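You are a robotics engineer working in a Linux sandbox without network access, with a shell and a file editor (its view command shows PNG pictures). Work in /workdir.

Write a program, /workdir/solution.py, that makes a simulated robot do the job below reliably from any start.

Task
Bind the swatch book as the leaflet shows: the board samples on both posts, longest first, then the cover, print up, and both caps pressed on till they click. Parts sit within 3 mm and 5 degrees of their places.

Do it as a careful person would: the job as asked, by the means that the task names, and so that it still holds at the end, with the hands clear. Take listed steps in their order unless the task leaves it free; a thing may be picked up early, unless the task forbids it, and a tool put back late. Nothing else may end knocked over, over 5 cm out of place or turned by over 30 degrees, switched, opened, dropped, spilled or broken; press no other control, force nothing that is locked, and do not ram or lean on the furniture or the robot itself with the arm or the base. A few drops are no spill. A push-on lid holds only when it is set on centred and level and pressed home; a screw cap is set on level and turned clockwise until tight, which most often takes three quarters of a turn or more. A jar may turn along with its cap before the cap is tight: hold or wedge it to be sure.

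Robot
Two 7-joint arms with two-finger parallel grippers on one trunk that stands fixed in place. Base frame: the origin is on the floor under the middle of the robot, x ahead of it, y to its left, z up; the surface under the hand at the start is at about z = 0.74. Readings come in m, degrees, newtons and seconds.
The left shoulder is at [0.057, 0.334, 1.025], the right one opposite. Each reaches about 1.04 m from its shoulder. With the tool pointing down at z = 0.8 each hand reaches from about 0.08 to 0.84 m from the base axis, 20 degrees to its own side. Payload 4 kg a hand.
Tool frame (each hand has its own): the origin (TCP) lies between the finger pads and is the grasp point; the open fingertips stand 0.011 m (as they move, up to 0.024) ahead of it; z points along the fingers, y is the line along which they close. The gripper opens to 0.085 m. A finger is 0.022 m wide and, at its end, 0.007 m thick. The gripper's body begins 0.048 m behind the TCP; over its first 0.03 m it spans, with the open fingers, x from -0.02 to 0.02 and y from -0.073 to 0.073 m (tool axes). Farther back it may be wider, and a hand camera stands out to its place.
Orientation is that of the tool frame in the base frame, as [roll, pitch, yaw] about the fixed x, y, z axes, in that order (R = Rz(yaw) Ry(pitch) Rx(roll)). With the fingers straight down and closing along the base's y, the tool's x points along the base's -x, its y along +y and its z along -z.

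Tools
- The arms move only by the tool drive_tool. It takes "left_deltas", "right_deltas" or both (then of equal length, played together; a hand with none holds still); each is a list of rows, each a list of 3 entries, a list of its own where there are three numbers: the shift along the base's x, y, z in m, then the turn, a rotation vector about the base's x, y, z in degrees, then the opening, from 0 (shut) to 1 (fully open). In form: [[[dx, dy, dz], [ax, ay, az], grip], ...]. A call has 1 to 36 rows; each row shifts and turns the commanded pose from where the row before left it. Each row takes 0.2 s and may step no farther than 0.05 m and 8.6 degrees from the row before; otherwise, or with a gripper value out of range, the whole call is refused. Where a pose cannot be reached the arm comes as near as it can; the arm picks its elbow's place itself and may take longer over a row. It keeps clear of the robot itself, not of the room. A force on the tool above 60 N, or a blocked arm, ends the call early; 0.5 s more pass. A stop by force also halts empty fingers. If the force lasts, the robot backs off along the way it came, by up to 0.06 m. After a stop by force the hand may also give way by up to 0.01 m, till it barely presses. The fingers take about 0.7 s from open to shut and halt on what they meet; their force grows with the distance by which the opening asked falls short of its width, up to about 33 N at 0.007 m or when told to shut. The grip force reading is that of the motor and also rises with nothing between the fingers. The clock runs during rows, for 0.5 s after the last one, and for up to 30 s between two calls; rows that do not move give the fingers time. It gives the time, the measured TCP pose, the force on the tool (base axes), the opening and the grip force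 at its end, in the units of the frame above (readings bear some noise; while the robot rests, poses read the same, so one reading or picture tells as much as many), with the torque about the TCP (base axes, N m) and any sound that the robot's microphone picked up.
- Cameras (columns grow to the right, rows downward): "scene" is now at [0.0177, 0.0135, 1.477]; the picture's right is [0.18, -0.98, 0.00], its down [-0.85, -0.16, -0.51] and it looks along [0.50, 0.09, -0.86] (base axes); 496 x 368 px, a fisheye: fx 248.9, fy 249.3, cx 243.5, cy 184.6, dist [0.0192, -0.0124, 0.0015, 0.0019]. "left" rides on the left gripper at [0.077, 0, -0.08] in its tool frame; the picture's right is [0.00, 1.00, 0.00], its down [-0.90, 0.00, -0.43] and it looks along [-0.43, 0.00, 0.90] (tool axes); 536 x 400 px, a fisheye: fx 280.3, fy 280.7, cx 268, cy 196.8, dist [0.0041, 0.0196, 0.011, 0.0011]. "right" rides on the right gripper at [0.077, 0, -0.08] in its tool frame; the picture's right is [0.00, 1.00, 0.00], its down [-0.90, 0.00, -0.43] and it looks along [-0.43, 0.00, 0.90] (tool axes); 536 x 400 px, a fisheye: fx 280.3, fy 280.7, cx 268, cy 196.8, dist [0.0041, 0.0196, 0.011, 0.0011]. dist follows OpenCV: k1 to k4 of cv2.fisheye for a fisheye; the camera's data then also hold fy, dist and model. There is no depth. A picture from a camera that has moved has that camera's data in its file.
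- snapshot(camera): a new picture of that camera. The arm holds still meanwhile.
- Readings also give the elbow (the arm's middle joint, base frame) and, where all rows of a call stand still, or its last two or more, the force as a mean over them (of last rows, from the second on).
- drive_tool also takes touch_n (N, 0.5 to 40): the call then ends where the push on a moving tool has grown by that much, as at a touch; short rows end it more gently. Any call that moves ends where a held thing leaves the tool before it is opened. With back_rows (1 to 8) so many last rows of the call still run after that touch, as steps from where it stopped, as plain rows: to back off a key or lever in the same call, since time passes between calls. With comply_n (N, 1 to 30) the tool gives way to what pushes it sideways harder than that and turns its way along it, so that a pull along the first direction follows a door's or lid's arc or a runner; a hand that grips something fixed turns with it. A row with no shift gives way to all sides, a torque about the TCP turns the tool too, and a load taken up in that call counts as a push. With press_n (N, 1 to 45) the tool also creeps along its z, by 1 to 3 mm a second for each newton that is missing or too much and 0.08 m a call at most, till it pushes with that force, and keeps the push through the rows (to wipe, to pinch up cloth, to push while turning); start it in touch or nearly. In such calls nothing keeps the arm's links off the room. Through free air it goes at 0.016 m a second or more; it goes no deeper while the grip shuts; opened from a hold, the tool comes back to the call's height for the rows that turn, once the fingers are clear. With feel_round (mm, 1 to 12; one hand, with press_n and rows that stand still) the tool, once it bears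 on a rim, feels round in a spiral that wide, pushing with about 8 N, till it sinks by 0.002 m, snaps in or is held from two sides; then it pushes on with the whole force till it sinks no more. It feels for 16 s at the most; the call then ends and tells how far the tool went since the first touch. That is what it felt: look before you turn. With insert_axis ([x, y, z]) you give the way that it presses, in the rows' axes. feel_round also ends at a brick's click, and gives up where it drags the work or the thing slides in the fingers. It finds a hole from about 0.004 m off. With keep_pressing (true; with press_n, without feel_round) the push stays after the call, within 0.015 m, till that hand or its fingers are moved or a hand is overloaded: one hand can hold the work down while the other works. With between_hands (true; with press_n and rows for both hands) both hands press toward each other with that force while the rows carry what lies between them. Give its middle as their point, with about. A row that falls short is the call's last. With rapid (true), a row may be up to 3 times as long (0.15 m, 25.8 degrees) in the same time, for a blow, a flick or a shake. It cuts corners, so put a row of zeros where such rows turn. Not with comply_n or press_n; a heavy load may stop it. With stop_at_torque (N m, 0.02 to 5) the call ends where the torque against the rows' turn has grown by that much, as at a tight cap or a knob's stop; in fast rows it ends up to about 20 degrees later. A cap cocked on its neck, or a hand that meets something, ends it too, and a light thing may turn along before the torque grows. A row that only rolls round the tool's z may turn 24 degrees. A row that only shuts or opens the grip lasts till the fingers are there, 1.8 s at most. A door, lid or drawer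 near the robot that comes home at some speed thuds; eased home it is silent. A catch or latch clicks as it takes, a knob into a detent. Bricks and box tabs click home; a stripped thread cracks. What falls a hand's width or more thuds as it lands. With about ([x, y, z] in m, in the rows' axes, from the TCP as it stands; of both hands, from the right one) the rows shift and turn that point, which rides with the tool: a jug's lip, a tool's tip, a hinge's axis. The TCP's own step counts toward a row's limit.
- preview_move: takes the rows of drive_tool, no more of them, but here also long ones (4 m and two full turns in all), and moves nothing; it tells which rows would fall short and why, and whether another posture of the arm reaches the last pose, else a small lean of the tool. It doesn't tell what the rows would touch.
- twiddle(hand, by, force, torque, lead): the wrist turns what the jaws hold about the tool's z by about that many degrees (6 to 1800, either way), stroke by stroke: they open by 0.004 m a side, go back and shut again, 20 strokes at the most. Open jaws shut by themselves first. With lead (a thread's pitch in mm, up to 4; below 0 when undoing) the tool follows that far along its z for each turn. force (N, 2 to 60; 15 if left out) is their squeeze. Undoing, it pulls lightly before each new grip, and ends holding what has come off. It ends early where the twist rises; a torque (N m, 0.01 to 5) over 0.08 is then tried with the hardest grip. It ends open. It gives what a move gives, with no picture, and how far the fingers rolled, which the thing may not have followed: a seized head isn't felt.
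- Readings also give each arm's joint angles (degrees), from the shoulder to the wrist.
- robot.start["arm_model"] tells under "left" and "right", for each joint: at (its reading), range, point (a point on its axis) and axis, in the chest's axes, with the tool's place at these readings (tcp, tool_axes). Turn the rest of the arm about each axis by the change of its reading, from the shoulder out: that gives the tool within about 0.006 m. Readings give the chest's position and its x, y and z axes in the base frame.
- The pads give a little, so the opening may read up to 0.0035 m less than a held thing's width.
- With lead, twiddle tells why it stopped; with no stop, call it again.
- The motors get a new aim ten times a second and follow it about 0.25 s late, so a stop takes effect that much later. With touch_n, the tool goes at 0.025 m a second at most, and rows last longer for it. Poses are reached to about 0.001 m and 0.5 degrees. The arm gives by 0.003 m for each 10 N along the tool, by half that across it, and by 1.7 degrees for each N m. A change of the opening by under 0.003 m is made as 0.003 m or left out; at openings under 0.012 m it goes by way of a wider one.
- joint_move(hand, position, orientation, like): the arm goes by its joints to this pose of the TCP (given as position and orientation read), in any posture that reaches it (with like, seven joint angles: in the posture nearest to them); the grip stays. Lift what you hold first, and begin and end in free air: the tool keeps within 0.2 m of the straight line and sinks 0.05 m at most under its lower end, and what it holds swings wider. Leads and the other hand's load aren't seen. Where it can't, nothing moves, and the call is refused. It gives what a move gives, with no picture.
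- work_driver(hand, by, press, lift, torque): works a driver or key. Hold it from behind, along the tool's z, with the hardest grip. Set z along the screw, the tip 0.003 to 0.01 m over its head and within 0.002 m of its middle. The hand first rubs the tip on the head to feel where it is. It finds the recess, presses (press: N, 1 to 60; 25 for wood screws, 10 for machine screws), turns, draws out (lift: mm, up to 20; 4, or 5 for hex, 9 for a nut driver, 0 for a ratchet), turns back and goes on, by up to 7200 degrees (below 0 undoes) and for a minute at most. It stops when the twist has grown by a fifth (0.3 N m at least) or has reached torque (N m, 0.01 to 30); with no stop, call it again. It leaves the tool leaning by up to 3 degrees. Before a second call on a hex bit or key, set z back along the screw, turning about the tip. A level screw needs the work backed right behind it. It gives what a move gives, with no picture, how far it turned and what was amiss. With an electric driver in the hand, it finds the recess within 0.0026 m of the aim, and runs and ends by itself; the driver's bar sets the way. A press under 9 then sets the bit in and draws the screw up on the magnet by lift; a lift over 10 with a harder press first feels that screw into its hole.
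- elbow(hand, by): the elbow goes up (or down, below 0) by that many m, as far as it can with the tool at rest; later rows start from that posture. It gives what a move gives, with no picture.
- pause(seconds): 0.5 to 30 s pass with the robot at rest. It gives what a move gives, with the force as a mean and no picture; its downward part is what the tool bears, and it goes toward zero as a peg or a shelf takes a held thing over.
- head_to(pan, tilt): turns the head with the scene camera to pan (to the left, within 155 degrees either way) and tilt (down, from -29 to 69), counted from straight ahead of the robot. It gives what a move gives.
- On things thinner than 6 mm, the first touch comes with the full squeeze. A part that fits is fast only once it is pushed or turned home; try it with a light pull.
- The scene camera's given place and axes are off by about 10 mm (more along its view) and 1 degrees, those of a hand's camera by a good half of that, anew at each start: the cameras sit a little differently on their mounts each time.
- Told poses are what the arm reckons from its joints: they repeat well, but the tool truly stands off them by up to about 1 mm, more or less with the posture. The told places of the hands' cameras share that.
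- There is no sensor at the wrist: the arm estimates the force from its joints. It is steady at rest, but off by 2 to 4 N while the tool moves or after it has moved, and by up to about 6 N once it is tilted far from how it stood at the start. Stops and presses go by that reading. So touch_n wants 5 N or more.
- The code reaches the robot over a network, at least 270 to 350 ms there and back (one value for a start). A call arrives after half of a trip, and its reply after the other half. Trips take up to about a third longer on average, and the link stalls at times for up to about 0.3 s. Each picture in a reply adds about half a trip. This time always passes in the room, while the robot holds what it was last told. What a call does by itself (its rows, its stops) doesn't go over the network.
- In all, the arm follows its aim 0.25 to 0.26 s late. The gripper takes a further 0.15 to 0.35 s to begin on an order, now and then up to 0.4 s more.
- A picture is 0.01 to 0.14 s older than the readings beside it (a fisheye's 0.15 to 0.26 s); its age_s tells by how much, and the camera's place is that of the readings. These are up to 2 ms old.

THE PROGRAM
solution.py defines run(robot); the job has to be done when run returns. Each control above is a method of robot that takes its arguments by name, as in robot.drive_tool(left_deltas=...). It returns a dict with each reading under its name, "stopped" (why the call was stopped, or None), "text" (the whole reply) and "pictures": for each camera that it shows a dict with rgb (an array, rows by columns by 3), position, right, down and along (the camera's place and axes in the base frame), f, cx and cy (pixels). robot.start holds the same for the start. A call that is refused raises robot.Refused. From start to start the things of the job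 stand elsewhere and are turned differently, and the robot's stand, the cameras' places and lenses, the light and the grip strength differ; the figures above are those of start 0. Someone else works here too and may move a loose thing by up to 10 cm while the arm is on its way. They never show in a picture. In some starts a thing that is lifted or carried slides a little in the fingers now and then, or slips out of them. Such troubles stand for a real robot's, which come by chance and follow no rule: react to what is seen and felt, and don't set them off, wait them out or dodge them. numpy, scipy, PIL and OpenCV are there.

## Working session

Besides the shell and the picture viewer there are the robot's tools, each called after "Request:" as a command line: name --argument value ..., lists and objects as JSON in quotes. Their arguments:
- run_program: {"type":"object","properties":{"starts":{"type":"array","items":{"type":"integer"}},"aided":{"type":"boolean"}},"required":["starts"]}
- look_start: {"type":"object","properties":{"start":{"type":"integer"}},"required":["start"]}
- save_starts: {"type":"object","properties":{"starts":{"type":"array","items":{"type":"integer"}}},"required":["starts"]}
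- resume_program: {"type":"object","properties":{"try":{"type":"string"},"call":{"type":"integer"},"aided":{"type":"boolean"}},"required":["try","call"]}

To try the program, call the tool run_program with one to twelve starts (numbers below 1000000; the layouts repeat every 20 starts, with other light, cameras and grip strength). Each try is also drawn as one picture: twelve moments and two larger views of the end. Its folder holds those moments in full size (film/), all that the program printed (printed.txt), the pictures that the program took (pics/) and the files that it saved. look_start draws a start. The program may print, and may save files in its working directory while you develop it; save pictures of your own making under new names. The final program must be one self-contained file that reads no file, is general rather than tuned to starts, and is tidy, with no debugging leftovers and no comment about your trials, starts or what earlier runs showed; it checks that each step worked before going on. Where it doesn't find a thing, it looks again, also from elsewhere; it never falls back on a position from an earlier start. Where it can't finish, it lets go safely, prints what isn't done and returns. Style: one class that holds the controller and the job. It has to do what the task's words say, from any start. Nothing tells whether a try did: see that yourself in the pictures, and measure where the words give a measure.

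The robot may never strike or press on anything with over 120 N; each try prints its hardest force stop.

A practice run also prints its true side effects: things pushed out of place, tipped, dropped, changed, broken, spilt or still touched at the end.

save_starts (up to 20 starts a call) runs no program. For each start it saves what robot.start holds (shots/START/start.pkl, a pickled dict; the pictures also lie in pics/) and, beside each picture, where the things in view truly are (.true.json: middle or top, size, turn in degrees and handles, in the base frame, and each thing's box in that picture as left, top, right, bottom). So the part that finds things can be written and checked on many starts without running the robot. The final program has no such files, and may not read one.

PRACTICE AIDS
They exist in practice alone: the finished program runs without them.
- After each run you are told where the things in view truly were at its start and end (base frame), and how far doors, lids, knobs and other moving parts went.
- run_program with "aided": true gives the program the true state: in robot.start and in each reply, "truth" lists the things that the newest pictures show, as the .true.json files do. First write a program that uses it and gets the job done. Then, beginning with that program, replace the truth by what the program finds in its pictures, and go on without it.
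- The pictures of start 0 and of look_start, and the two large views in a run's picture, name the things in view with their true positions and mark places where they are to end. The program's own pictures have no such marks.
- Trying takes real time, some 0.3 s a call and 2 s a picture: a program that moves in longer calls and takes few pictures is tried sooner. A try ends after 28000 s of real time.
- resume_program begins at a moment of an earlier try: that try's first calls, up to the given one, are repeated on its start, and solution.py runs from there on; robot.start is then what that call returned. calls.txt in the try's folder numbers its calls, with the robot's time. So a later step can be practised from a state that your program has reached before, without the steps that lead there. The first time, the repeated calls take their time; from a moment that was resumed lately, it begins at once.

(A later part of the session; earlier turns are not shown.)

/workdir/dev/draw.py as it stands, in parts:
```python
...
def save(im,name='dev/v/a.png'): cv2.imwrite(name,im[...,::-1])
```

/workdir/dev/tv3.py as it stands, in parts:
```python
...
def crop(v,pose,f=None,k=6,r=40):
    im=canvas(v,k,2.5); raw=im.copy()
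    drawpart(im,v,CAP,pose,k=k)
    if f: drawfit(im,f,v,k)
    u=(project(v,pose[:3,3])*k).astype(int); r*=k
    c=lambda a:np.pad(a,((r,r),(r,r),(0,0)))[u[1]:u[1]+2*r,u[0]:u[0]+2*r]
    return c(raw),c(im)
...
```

View /workdir/dev/v/last.png

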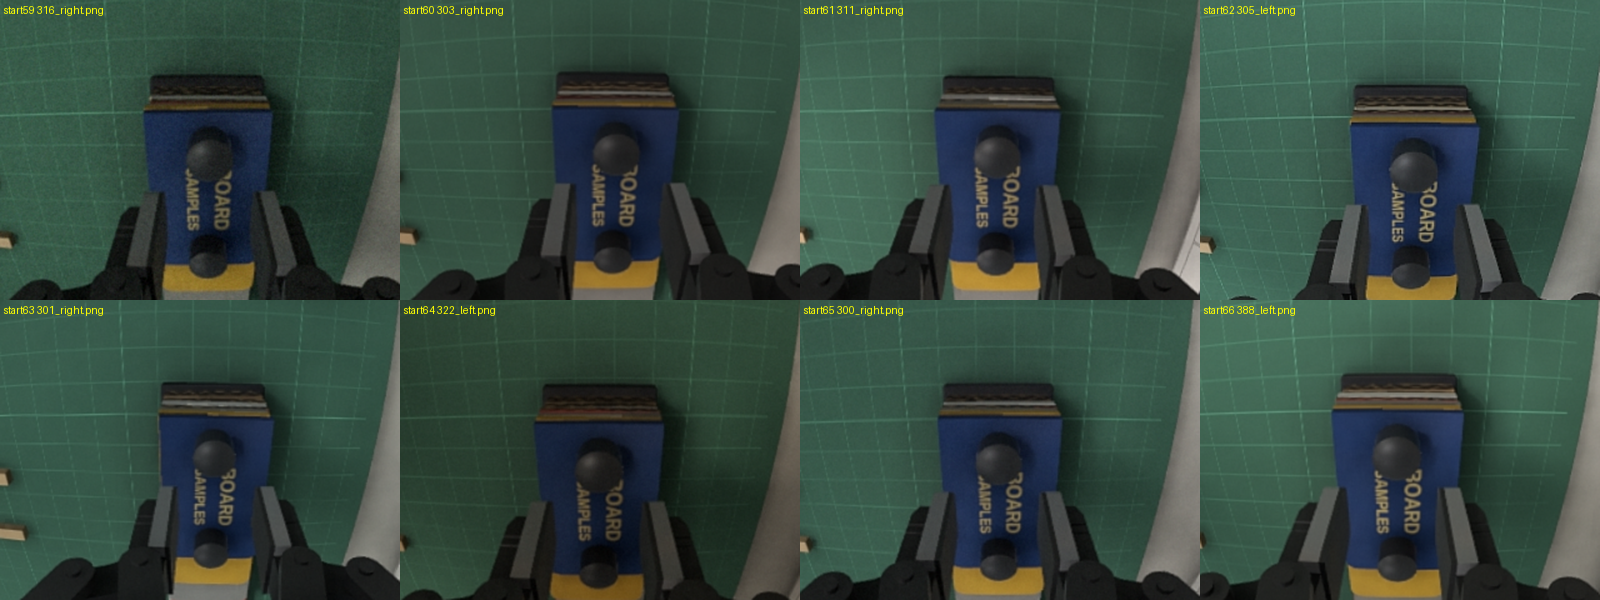

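```bash
cd /workdir && sed -n '/lies where the fingers/,$p' dev/p2_job.py; for d in runs/025_start*; do echo $d $(awk '{print $4}' $d/calls.txt | sort | uniq -c | tr '\n' ' '); done
```

```text
        raise RuntimeError(f"the {board.name} lies where the fingers can't take it")

    def on_posts(self, pose):
        """Whether both holes of a board at this pose are round the posts."""
        holes = apply(inv(self.places[BACK]) @ pose, [(post, 0, 0) for post in POSTS])
        off_centre = norm(holes[:, :2] - [(post, 0) for post in POSTS], axis=1)
        return off_centre.max() < 0.0035 and holes[:, 2].max() < POST_TOP - 0.004

    def thread(self, board):
        """Lower the held board over the posts, and let go with the fingertips just above the stack."""
        for x, y in AIMS:
            if not self.line_up(shift(x, y, POST_TOP + 0.002)):
                break
            seated = self.tool_for(self.seat(board))
            clearance = max(0.0008, self.seat(board)[2, 3] + 0.0015 - lowest_tip(seated, board.width))
            self.feel_to(at_height(self.tool(), seated[2, 3] + clearance))
            if not self.holding():
                return
            if self.measure_hold(self.look()) and self.on_posts(self.tool() @ self.held.pose):
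                self.release()
                self.places[board] = self.seat(board)
                return
            self.lift()
        if self.holding():
            self.put_back()

    def tamp(self, board):
        """Push a board that hangs on the posts down between them."""
        self.set_gap(0)
        down = self.seat(board) @ shift(z=board.thickness + finger_reach(0) + 0.0005) @ FINGERS_DOWN
        if self.move(clear_of_table(down)):
            self.feel_to(down)
        self.lift()

    def turn_cover_over(self, view):
        """Take the cover off its battens with the tool leaning far back, tip it past upright and let it topple."""
        pose = self.places[COVER]
        if not on_battens(pose):
            if self.pick_board(COVER, view):
                self.put_back()
            return
        along_mat = turn(z=180 * (pose[:3, 0] @ self.mat[:3, 0] < 0))
        middle = level(pose) @ shift(z=COVER.thickness / 2) @ along_mat @ FINGERS_DOWN
        grip, standing = (shift(z=rise) @ middle @ turn(y=pitch) @ shift(z=0.003 - finger_reach(COVER.width))
                          for rise, pitch in ((0.003, 55), (COVER.length / 2, -50)))
        if self.reach_for(grip, 0.035):
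            self.set_gap(COVER.width - SQUEEZE)
            if self.take(COVER, pose, self.tool()) and self.travel(clear_of_table(standing)) and self.holding():
                self.feel_to(standing)
                self.release()

    def bind(self, board):
        """Work on a board till it is seen to lie flat on the stack, round both posts."""
        self.blocked, tamps = [], 0
        for _ in range(3 * TRIES):
            if BACK not in self.places:
                self.seek(BACK)
            threaded = board in self.places and self.on_posts(self.places[board])
            view = self.inspect(board)
            pose = self.places[board]
            raised = (pose - self.seat(board))[2, 3]
            if threaded and raised > -0.005:
                self.confirm_book(view, pose, board)
            threaded = self.on_posts(pose)
            if board is COVER and print_sense(pose, view) == 0:
                self.turn_cover_over(view)
            elif threaded and raised < -0.005:
                self.seek(BACK)
            elif threaded and raised < 0.0025 and lean(pose) < 3:
                self.bound.append(board)
                return
            elif threaded and tamps < 2:
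                self.tamp(board)
                tamps += 1
            elif self.pick_board(board, view):
                self.thread(board)
                tamps = 0
        raise RuntimeError(f"the {board.name} wouldn't go onto the posts")

    # ------------------------------------------------------------ caps

    def spots_on_book(self, view):
        """Where caps may lie on the book's cover or on the steps of its samples."""
        camera = eye(view)
        for spot in cap_spots(view, self.cap_seat(0)[:3, 3], 0.2, self.cap_boxes()):
            for board in reversed(self.bound):
                top = self.seat(board)[2, 3] + board.thickness
                place = camera + (spot - camera) * (top + CAP.thickness / 2 - camera[2]) / (spot - camera)[2]
                if self.floor(place, self.stack_boxes()) > top - 0.001:
                    yield place
                    break

    def caps_in(self, view, agreement=0.85):
        """The places of the loose caps in a view, the nearest first."""
        blockers = self.book_boxes()
        middle = at_height(self.mat, MAT_TOP + CAP.thickness / 2)[:3, 3]
        places = []
        for spot in (*cap_spots(view, middle, 0.55, blockers), *self.spots_on_book(view)):
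            if distance_to(leaflet_box(self.mat @ shift(y=0.05)), [spot]) > 0 and unit(eye(view) - spot)[2] > 0.55:
                found = fit_cap(spot, [view], blockers)
                if found.edges > agreement and found.seen > 0.6:
                    places.append(found.pose[:3, 3])
        return sorted(places, key=lambda place: norm(place - self.tool()[:3, 3]))

    def loose_cap_boxes(self, view):
        return [(frame(place), np.full(3, -0.01), np.full(3, 0.01)) for place in self.caps_in(view)]

    def settle_cap(self, found, views):
        """Sharpen the fit of a cap that stands or lies squarely, by the height at which it must then be."""
        pose, tilt = found.pose, lean(found.pose)
        square = 90 * round(tilt / 90)
        height = self.floor(pose[:3, 3], self.stack_boxes()) + cap_depth(square)
        if abs(tilt - square) > 10 or abs(pose[2, 3] - height) > 0.005:
            return pose
        axis = unit(np.cross([0, 0, 1], pose[:3, 2]))
        rest = at_height(about(pose[:3, 3], turn(*axis * (square - tilt))) @ pose, height)
        again = fit(CAP, rest, views, 0.003, rise=0.0002, tilt=5 if square == 90 else 1, blockers=self.book_boxes())
        return again.pose if again.miss < found.miss + 0.15 else pose

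    def inspect_cap(self, place):
        """Measure the cap at about this place from two sides; gives its pose and the first view, or None."""
        self.use_nearer(frame(place), self.places[BACK])
        self.gaps[self.hand] = CAP_GAP
        for _ in range(3):
            x, y, _ = apply(inv(self.mat), place)
            views = []
            for along, across in ((0.085, -0.075 * np.sign(y)), (0.0, 0.0)):
                position = apply(self.mat, (x + along, min(y + across, 0.14), TRAVEL_RISE))
                self.travel(pointing(position, WORKING_YAW))
                views.append(self.look())
            places = self.caps_in(views[1], 0.6) or self.caps_in(views[0], 0.75)
            if not places:
                return None
            last, place = place, min(places, key=lambda other: norm(other - place))
            found = fit_cap(place, views, self.book_boxes())
            raised = found.pose[2, 3] - self.floor(found.pose[:3, 3], self.stack_boxes())
            if norm((place - last)[:2]) < 0.03 and found.edges > 0.75 and 0 < raised < 0.022:
                return self.settle_cap(found, views), views[0]
        return None

    def seek_cap(self):
        """Measure a loose cap where one was last, or else anywhere; gives its pose and a view."""
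        last = self.places.pop(CAP, None)
        result = None if last is None else self.inspect_cap(last[:3, 3])
        if result:
            return result
        for agreement in (0.85, 0.7):
            for view in self.views_of_mat():
                for place in self.caps_in(view, agreement):
                    result = self.inspect_cap(place)
                    if result:
                        return result
        raise RuntimeError("a cap is nowhere to be seen")

    def cap_grips(self, cap, others):
        """Tool poses that take a cap, those with room first, and of them those that best bring it upright."""
        options = []
        for yaw in range(5, 360, 5):
            across = abs(pointing(ZERO, yaw)[:3, 1] @ cap[:3, 2])
            if 0.1 < across < 0.98 or lean(cap) % 174 < 6 and yaw % 15:
                continue
            for pitch in range(-30, 61, 5 if 6 < lean(cap) < 60 else 15):
                tool = pointing(cap[:3, 3], yaw, pitch)
                askew = lean(FINGERS_DOWN @ inv(tool) @ cap)
                left = best_pitch(inv(tool) @ cap)[1]
                failures = sum(close(tool, grip, 0.03, 35) for grip in self.blocked)
                cost = (20 * (askew > 8) + askew / 10 + max(left - 12, 0) + 8 * failures
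                        + 0.15 * abs(pitch) + 0.02 * abs(yaw - WORKING_YAW))
                for offset in (0, 0.004, -0.004):
                    options.append((cost + 2 * bool(offset), tool @ shift(offset, 0, 0.004 - finger_reach(CAP.width))))
        ranked = []
        for cost, tool in sorted(options, key=lambda option: option[0]):
            room = self.room(tool, CAP_GAP, others)
            if room > 0:
                yield tool
            elif room > -0.003:
                ranked.append((-room, tool))
        yield from (tool for _, tool in sorted(ranked, key=lambda option: option[0]))

    def pick_cap(self, cap, view):
        """Take a cap by its wall or its ends; True if it is held."""
        others = [box for box in self.loose_cap_boxes(view) if not close(box[0], cap, 0.012)]
        for grip in islice(self.cap_grips(cap, others), 40):
            before = grip @ shift(z=-0.025)
            if self.reaches(*self.way_to(self.over(before)), before, grip):
                break
        else:
            raise RuntimeError("a cap lies where the fingers can't take it")
        if not self.reach_for(grip, 0.025):
            return False
        self.set_gap(0)
        return self.take(CAP, cap, self.tool())

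    def turn_cap(self, view):
        """Set the held cap down on a bare spot, as much nearer to upright as the wrist allows."""
        self.measure_hold(self.look())
        pitch, tilt = best_pitch(self.held.pose)
        yaws = (WORKING_YAW,) if abs(pitch) < 20 else (180 - 90 * SIDES[self.hand] * np.sign(pitch), 180, WORKING_YAW)
        spots = [spot for spot in bare_spots(view) if stretch(self.hand, frame(spot)) < REACH - 0.1]
        spots.sort(key=lambda spot: abs(apply(inv(self.mat), spot)[1] + 0.06) + 0.3 * norm(spot - eye(view)))
        for yaw in yaws:
            previews = 0
            for spot in spots[::3]:
                tool = pointing(ZERO, yaw, pitch)
                tool = frame(spot + [0, 0, cap_depth(tilt) + 0.0005] - apply(tool, self.held.pose[:3, 3])) @ tool
                tool = shift(z=max(0, MAT_TOP + 0.002 - lowest_tip(tool, CAP_GAP))) @ tool
                if previews > 5 or self.room(shift(z=0.002) @ tool, CAP_GAP) < 0:
                    continue
                previews += 1
                way = self.way_to(shift(z=0.025) @ tool)
                if self.reaches(*way, tool):
                    if self.move(*way) and self.holding():
                        self.feel_to(tool, 0.003)
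                        self.release()
                    elif self.holding():
                        self.put_back()
                    return
        self.put_back()

    def set_cap(self, post):
        """Set the held cap onto a post, and let go once the post has gone into it."""
        for _ in range(3):
            if not self.line_up(shift(post, 0, POST_TOP + CAP.thickness / 2 + 0.003)):
                break
            home = at_height(self.tool(), self.tool_for(self.cap_seat(post))[2, 3])
            self.feel_to(home, 0.002)
            if self.holding() and self.tool()[2, 3] > home[2, 3] + 0.005:
                self.drive(self.still(5), press_n=10, feel_round=4)
            if not self.holding():
                return
            if self.tool()[2, 3] < home[2, 3] + 0.005:
                self.release()
                return
            self.lift()
        if self.holding():
            self.put_back()

    def cap_on(self, post):
        """Look whether a cap sits on this post."""
        for _ in range(TRIES):
            last = self.places[BACK]
            self.travel(at_height(last @ shift(post + 0.01) @ FINGERS_DOWN, TABLE + TRAVEL_RISE + 0.01))
            view = self.look()
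            if not self.find(BACK, view):
                self.seek(BACK)
            elif close(self.places[BACK], last, 0.015, 10):
                self.confirm_book(view)
                found = fit(CAP, self.cap_seat(post), [view], 0.003, rise=0.002, tilt=3)
                return found.edges > 0.6 and close(found.pose, self.cap_seat(post), 0.005, 10)
        raise RuntimeError("the book couldn't be measured")

    def press_cap(self, post):
        """Press the cap home with the shut fingertips, harder each time, till it clicks."""
        self.set_gap(0)
        on_top = self.cap_seat(post) @ shift(z=CAP.thickness / 2 + finger_reach(0)) @ FINGERS_DOWN
        self.move(shift(z=0.006) @ on_top, within=0.001)
        self.feel_to(shift(z=-0.004) @ on_top, 0.002)
        for force in (25, 45):
            if not self.clicked:
                self.drive(self.still(6), press_n=force)
        self.move(shift(z=0.03) @ self.tool())
        self.set_gap(CAP_GAP)

    def fit_cap_on(self, post):
        """Work on a post till a cap is seen on it and has been heard to click."""
        for _ in range(4 * TRIES):
            cap, view = self.seek_cap()
            self.places[CAP] = cap
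            if not self.pick_cap(cap, view):
                continue
            if lean(FINGERS_DOWN @ self.held.pose) > 8:
                self.turn_cap(view)
                continue
            self.clicked = False
            self.set_cap(post)
            if self.cap_on(post):
                self.places.pop(CAP, None)
                self.capped.append(post)
                break
        else:
            raise RuntimeError("a cap wouldn't go onto its post")
        for _ in range(3):
            if not self.clicked:
                self.press_cap(post)
            if self.cap_on(post) and self.clicked:
                return
        raise RuntimeError("a cap didn't click home")

    # ------------------------------------------------------------ the whole

    def work(self):
        steps = [(f"the {board.name} on the posts", self.bind, board) for board in BOARDS]
        steps += [("the inner cap pressed home", self.fit_cap_on, POSTS[1]),
                  ("the outer cap pressed home", self.fit_cap_on, POSTS[0])]
        try:
            self.get_ready()
            self.survey()
            for hand in reversed(SIDES):
                self.calibrate_camera(hand)
            self.homes = dict(self.places)
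            while steps:
                _, step, subject = steps[0]
                step(subject)
                steps.pop(0)
            print("The swatch book is bound.")
        except Exception as trouble:
            print(f"Stopped: {trouble}. Not done: {', '.join(step[0] for step in steps)}.")
            if self.held:
                self.put_back()
        if self.hand:
            self.travel(resting(self.hand))


def run(robot):
    Binder(robot).work()
runs/025_start59 192 drive_tool 2 joint_move 9 preview_move 75 snapshot
runs/025_start60 186 drive_tool 2 joint_move 9 preview_move 69 snapshot
runs/025_start61 191 drive_tool 2 joint_move 9 preview_move 71 snapshot
runs/025_start62 186 drive_tool 2 joint_move 9 preview_move 69 snapshot
runs/025_start63 183 drive_tool 2 joint_move 9 preview_move 70 snapshot
runs/025_start64 196 drive_tool 2 joint_move 10 preview_move 74 snapshot
runs/025_start65 182 drive_tool 2 joint_move 9 preview_move 69 snapshot
runs/025_start66 238 drive_tool 2 joint_move 20 preview_move 84 snapshot
```

```bash
cd /workdir && cat > dev/sheet.py <<'EOF'
import sys, glob, os
from PIL import Image, ImageDraw
d = glob.glob(f'runs/02[45]_start{sys.argv[1]}')[0]
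calls = [l.split() for l in open(d + '/calls.txt')]
pics = sorted(glob.glob(d + '/pics/*.png'))
pics = [p for p in pics if not os.path.basename(p).startswith('000')]
snaps = [c for c in calls if c[3] == 'snapshot']
assert len(pics) == len(snaps), (len(pics), len(snaps))
items, prev = [], 0
for p, c in zip(pics, snaps):
    n = int(c[0])
    pv = sum(k[3] == 'preview_move' for k in calls[prev:n])
    items.append((p, f"{c[1]}s" + (f" P{pv}" if pv else "")))
    prev = n
items = items[13:]
W, H, cols = 160, 120, 10
rows = (len(items) + cols - 1) // cols
im = Image.new('RGB', (cols * W, rows * H))
for i, (p, t) in enumerate(items):
    a = Image.open(p).convert('RGB').crop((68, 60, 468, 360)).resize((W, H), Image.LANCZOS).point(lambda v: min(255, int(v * 1.35)))
    ImageDraw.Draw(a).text((2, 2), t, fill=(255, 0, 255) if 'P' in t else (255, 255, 0))
    im.paste(a, ((i % cols) * W, (i // cols) * H))
im.save(f'dev/v/s{sys.argv[1]}.png')
EOF
for s in 47 48 49 50 51 52 53 54 55 56 57 58 59 60 61 62 63 64 65 66; do python3 dev/sheet.py $s; done; ls dev/v/s*.png | wc -l
```

```text
20
```

View /workdir/dev/v/s47.png

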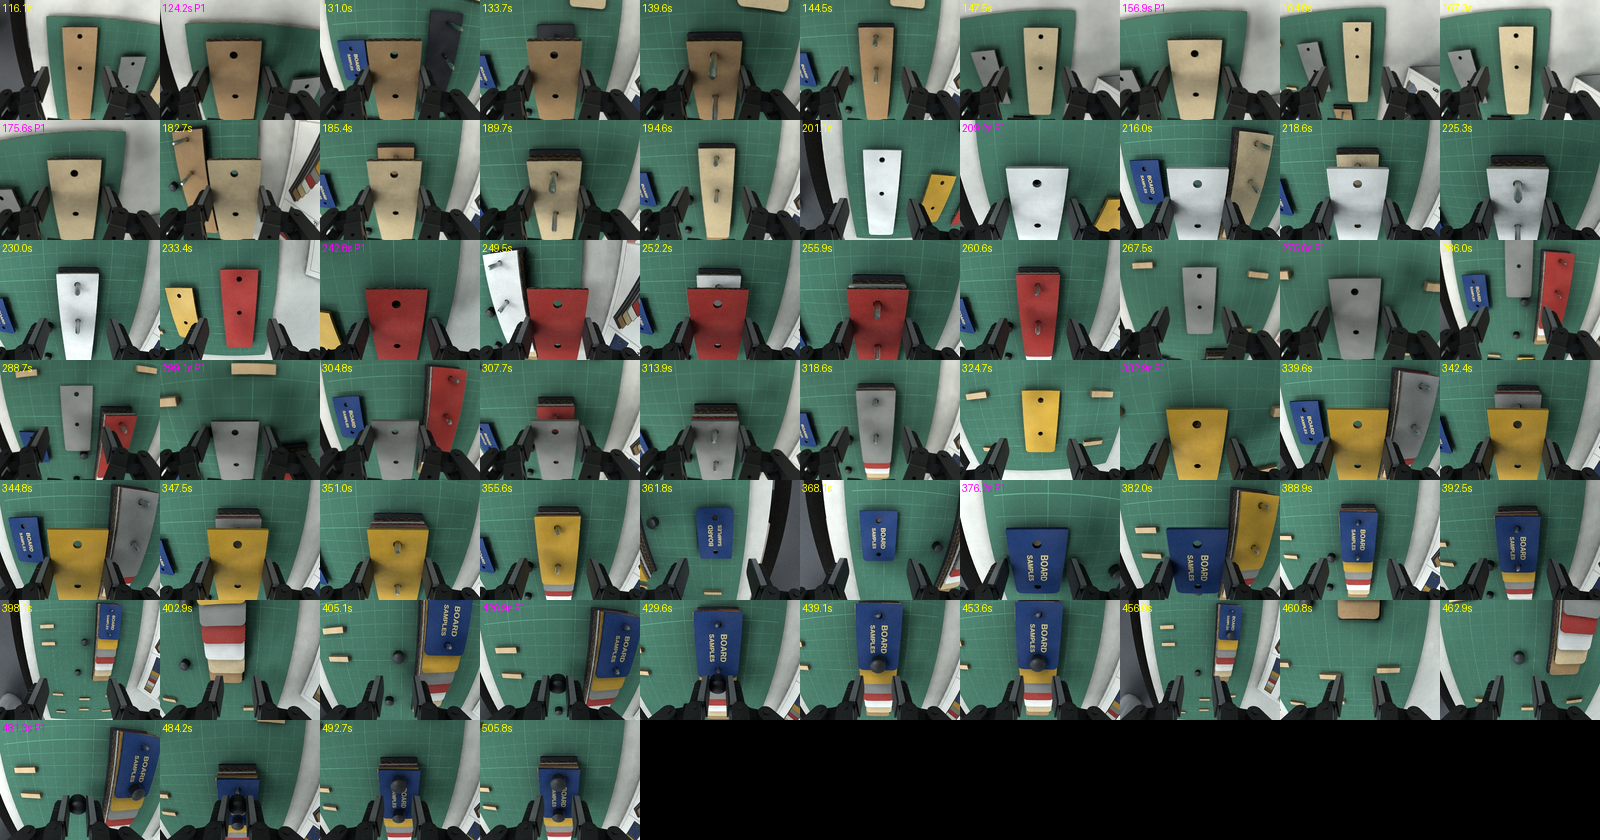

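View /workdir/dev/v/s48.png

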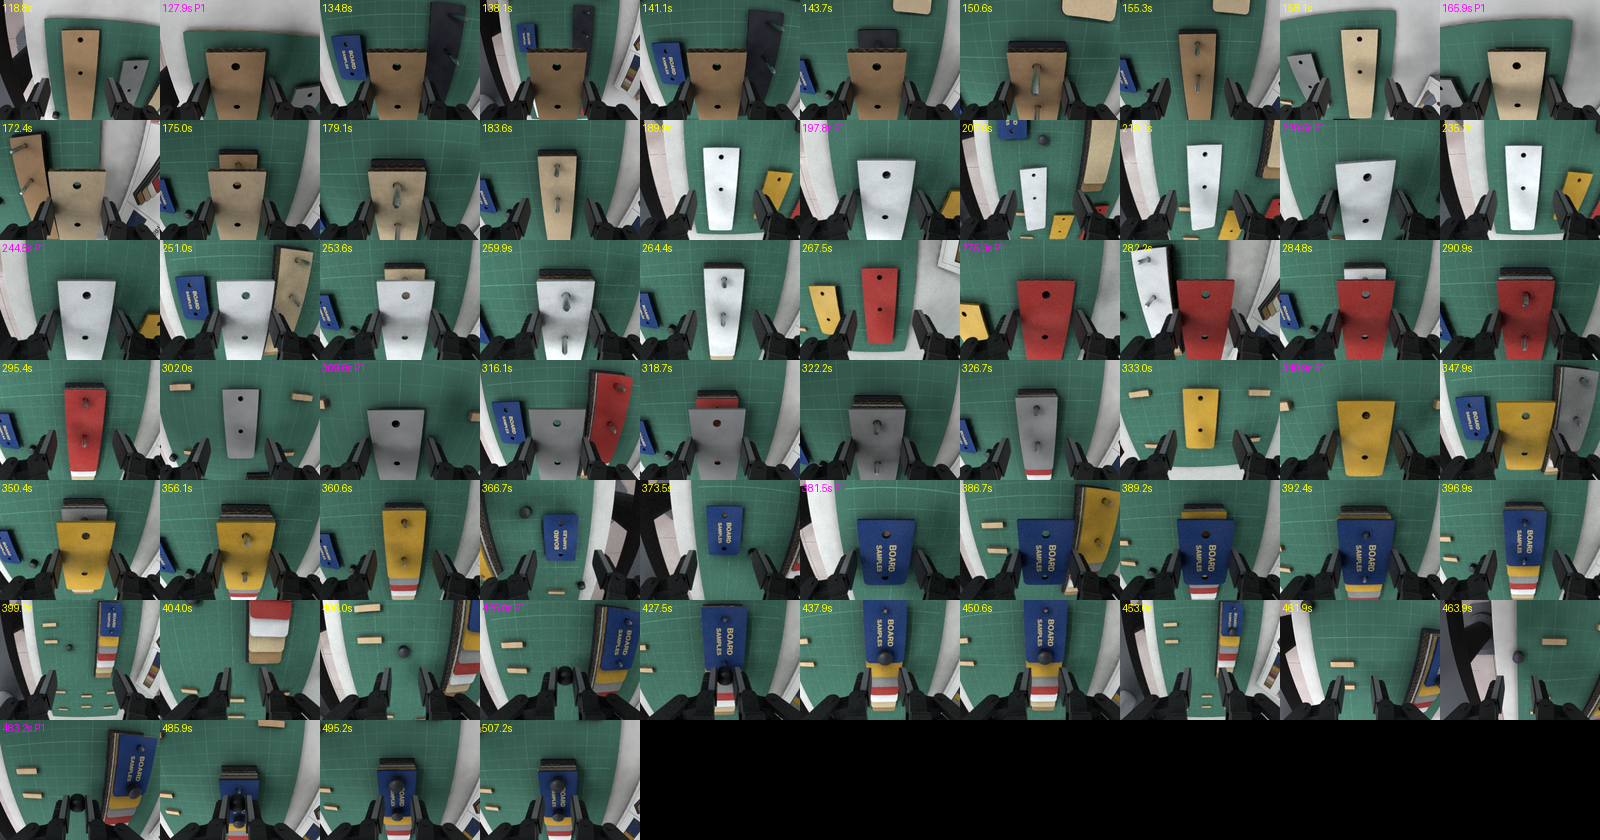

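View /workdir/dev/v/s49.png

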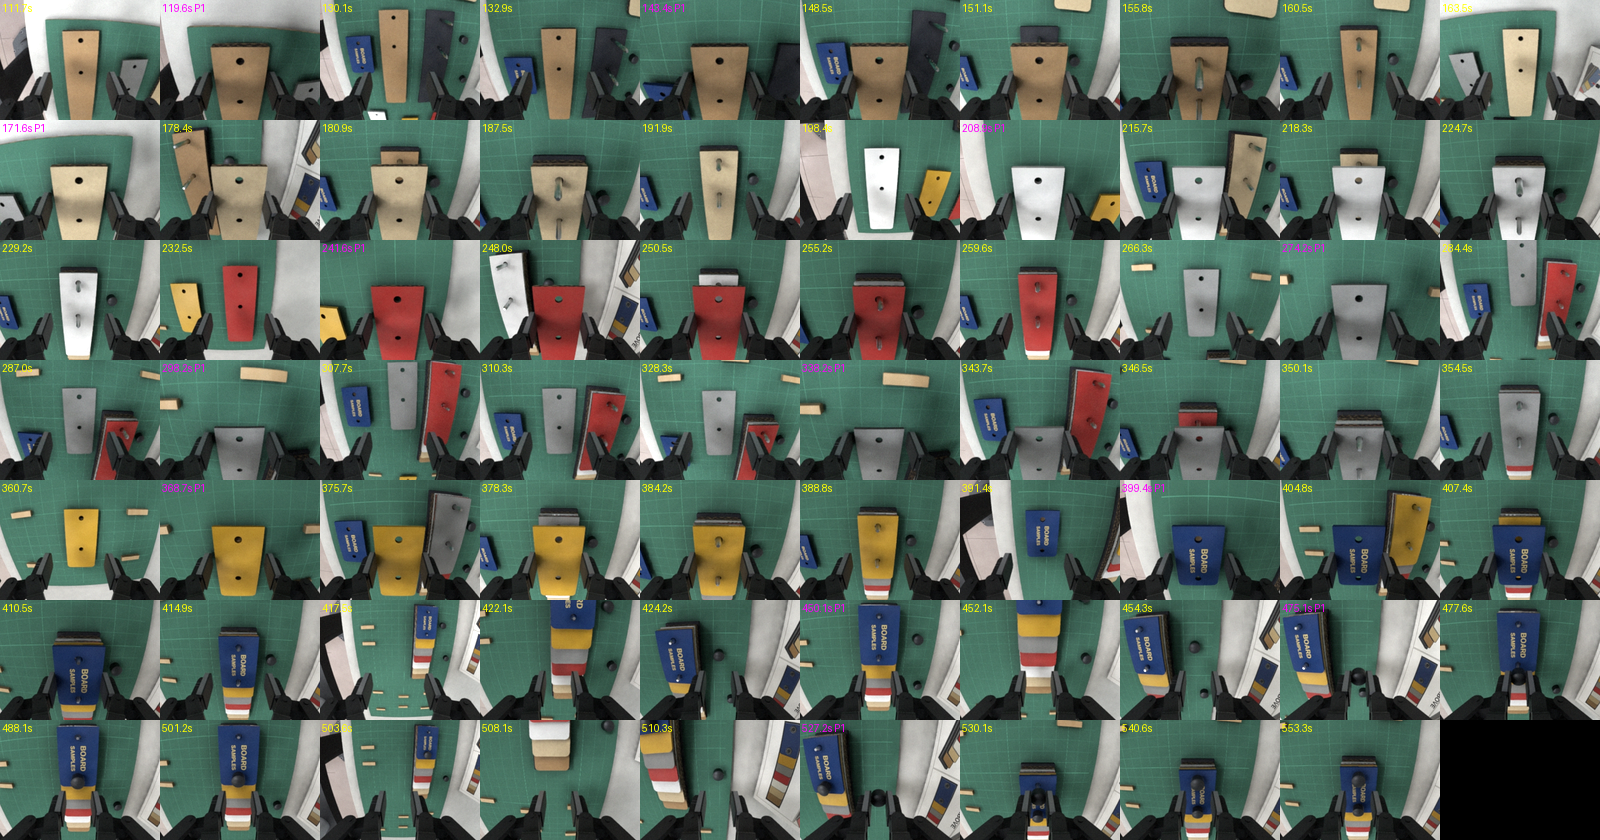

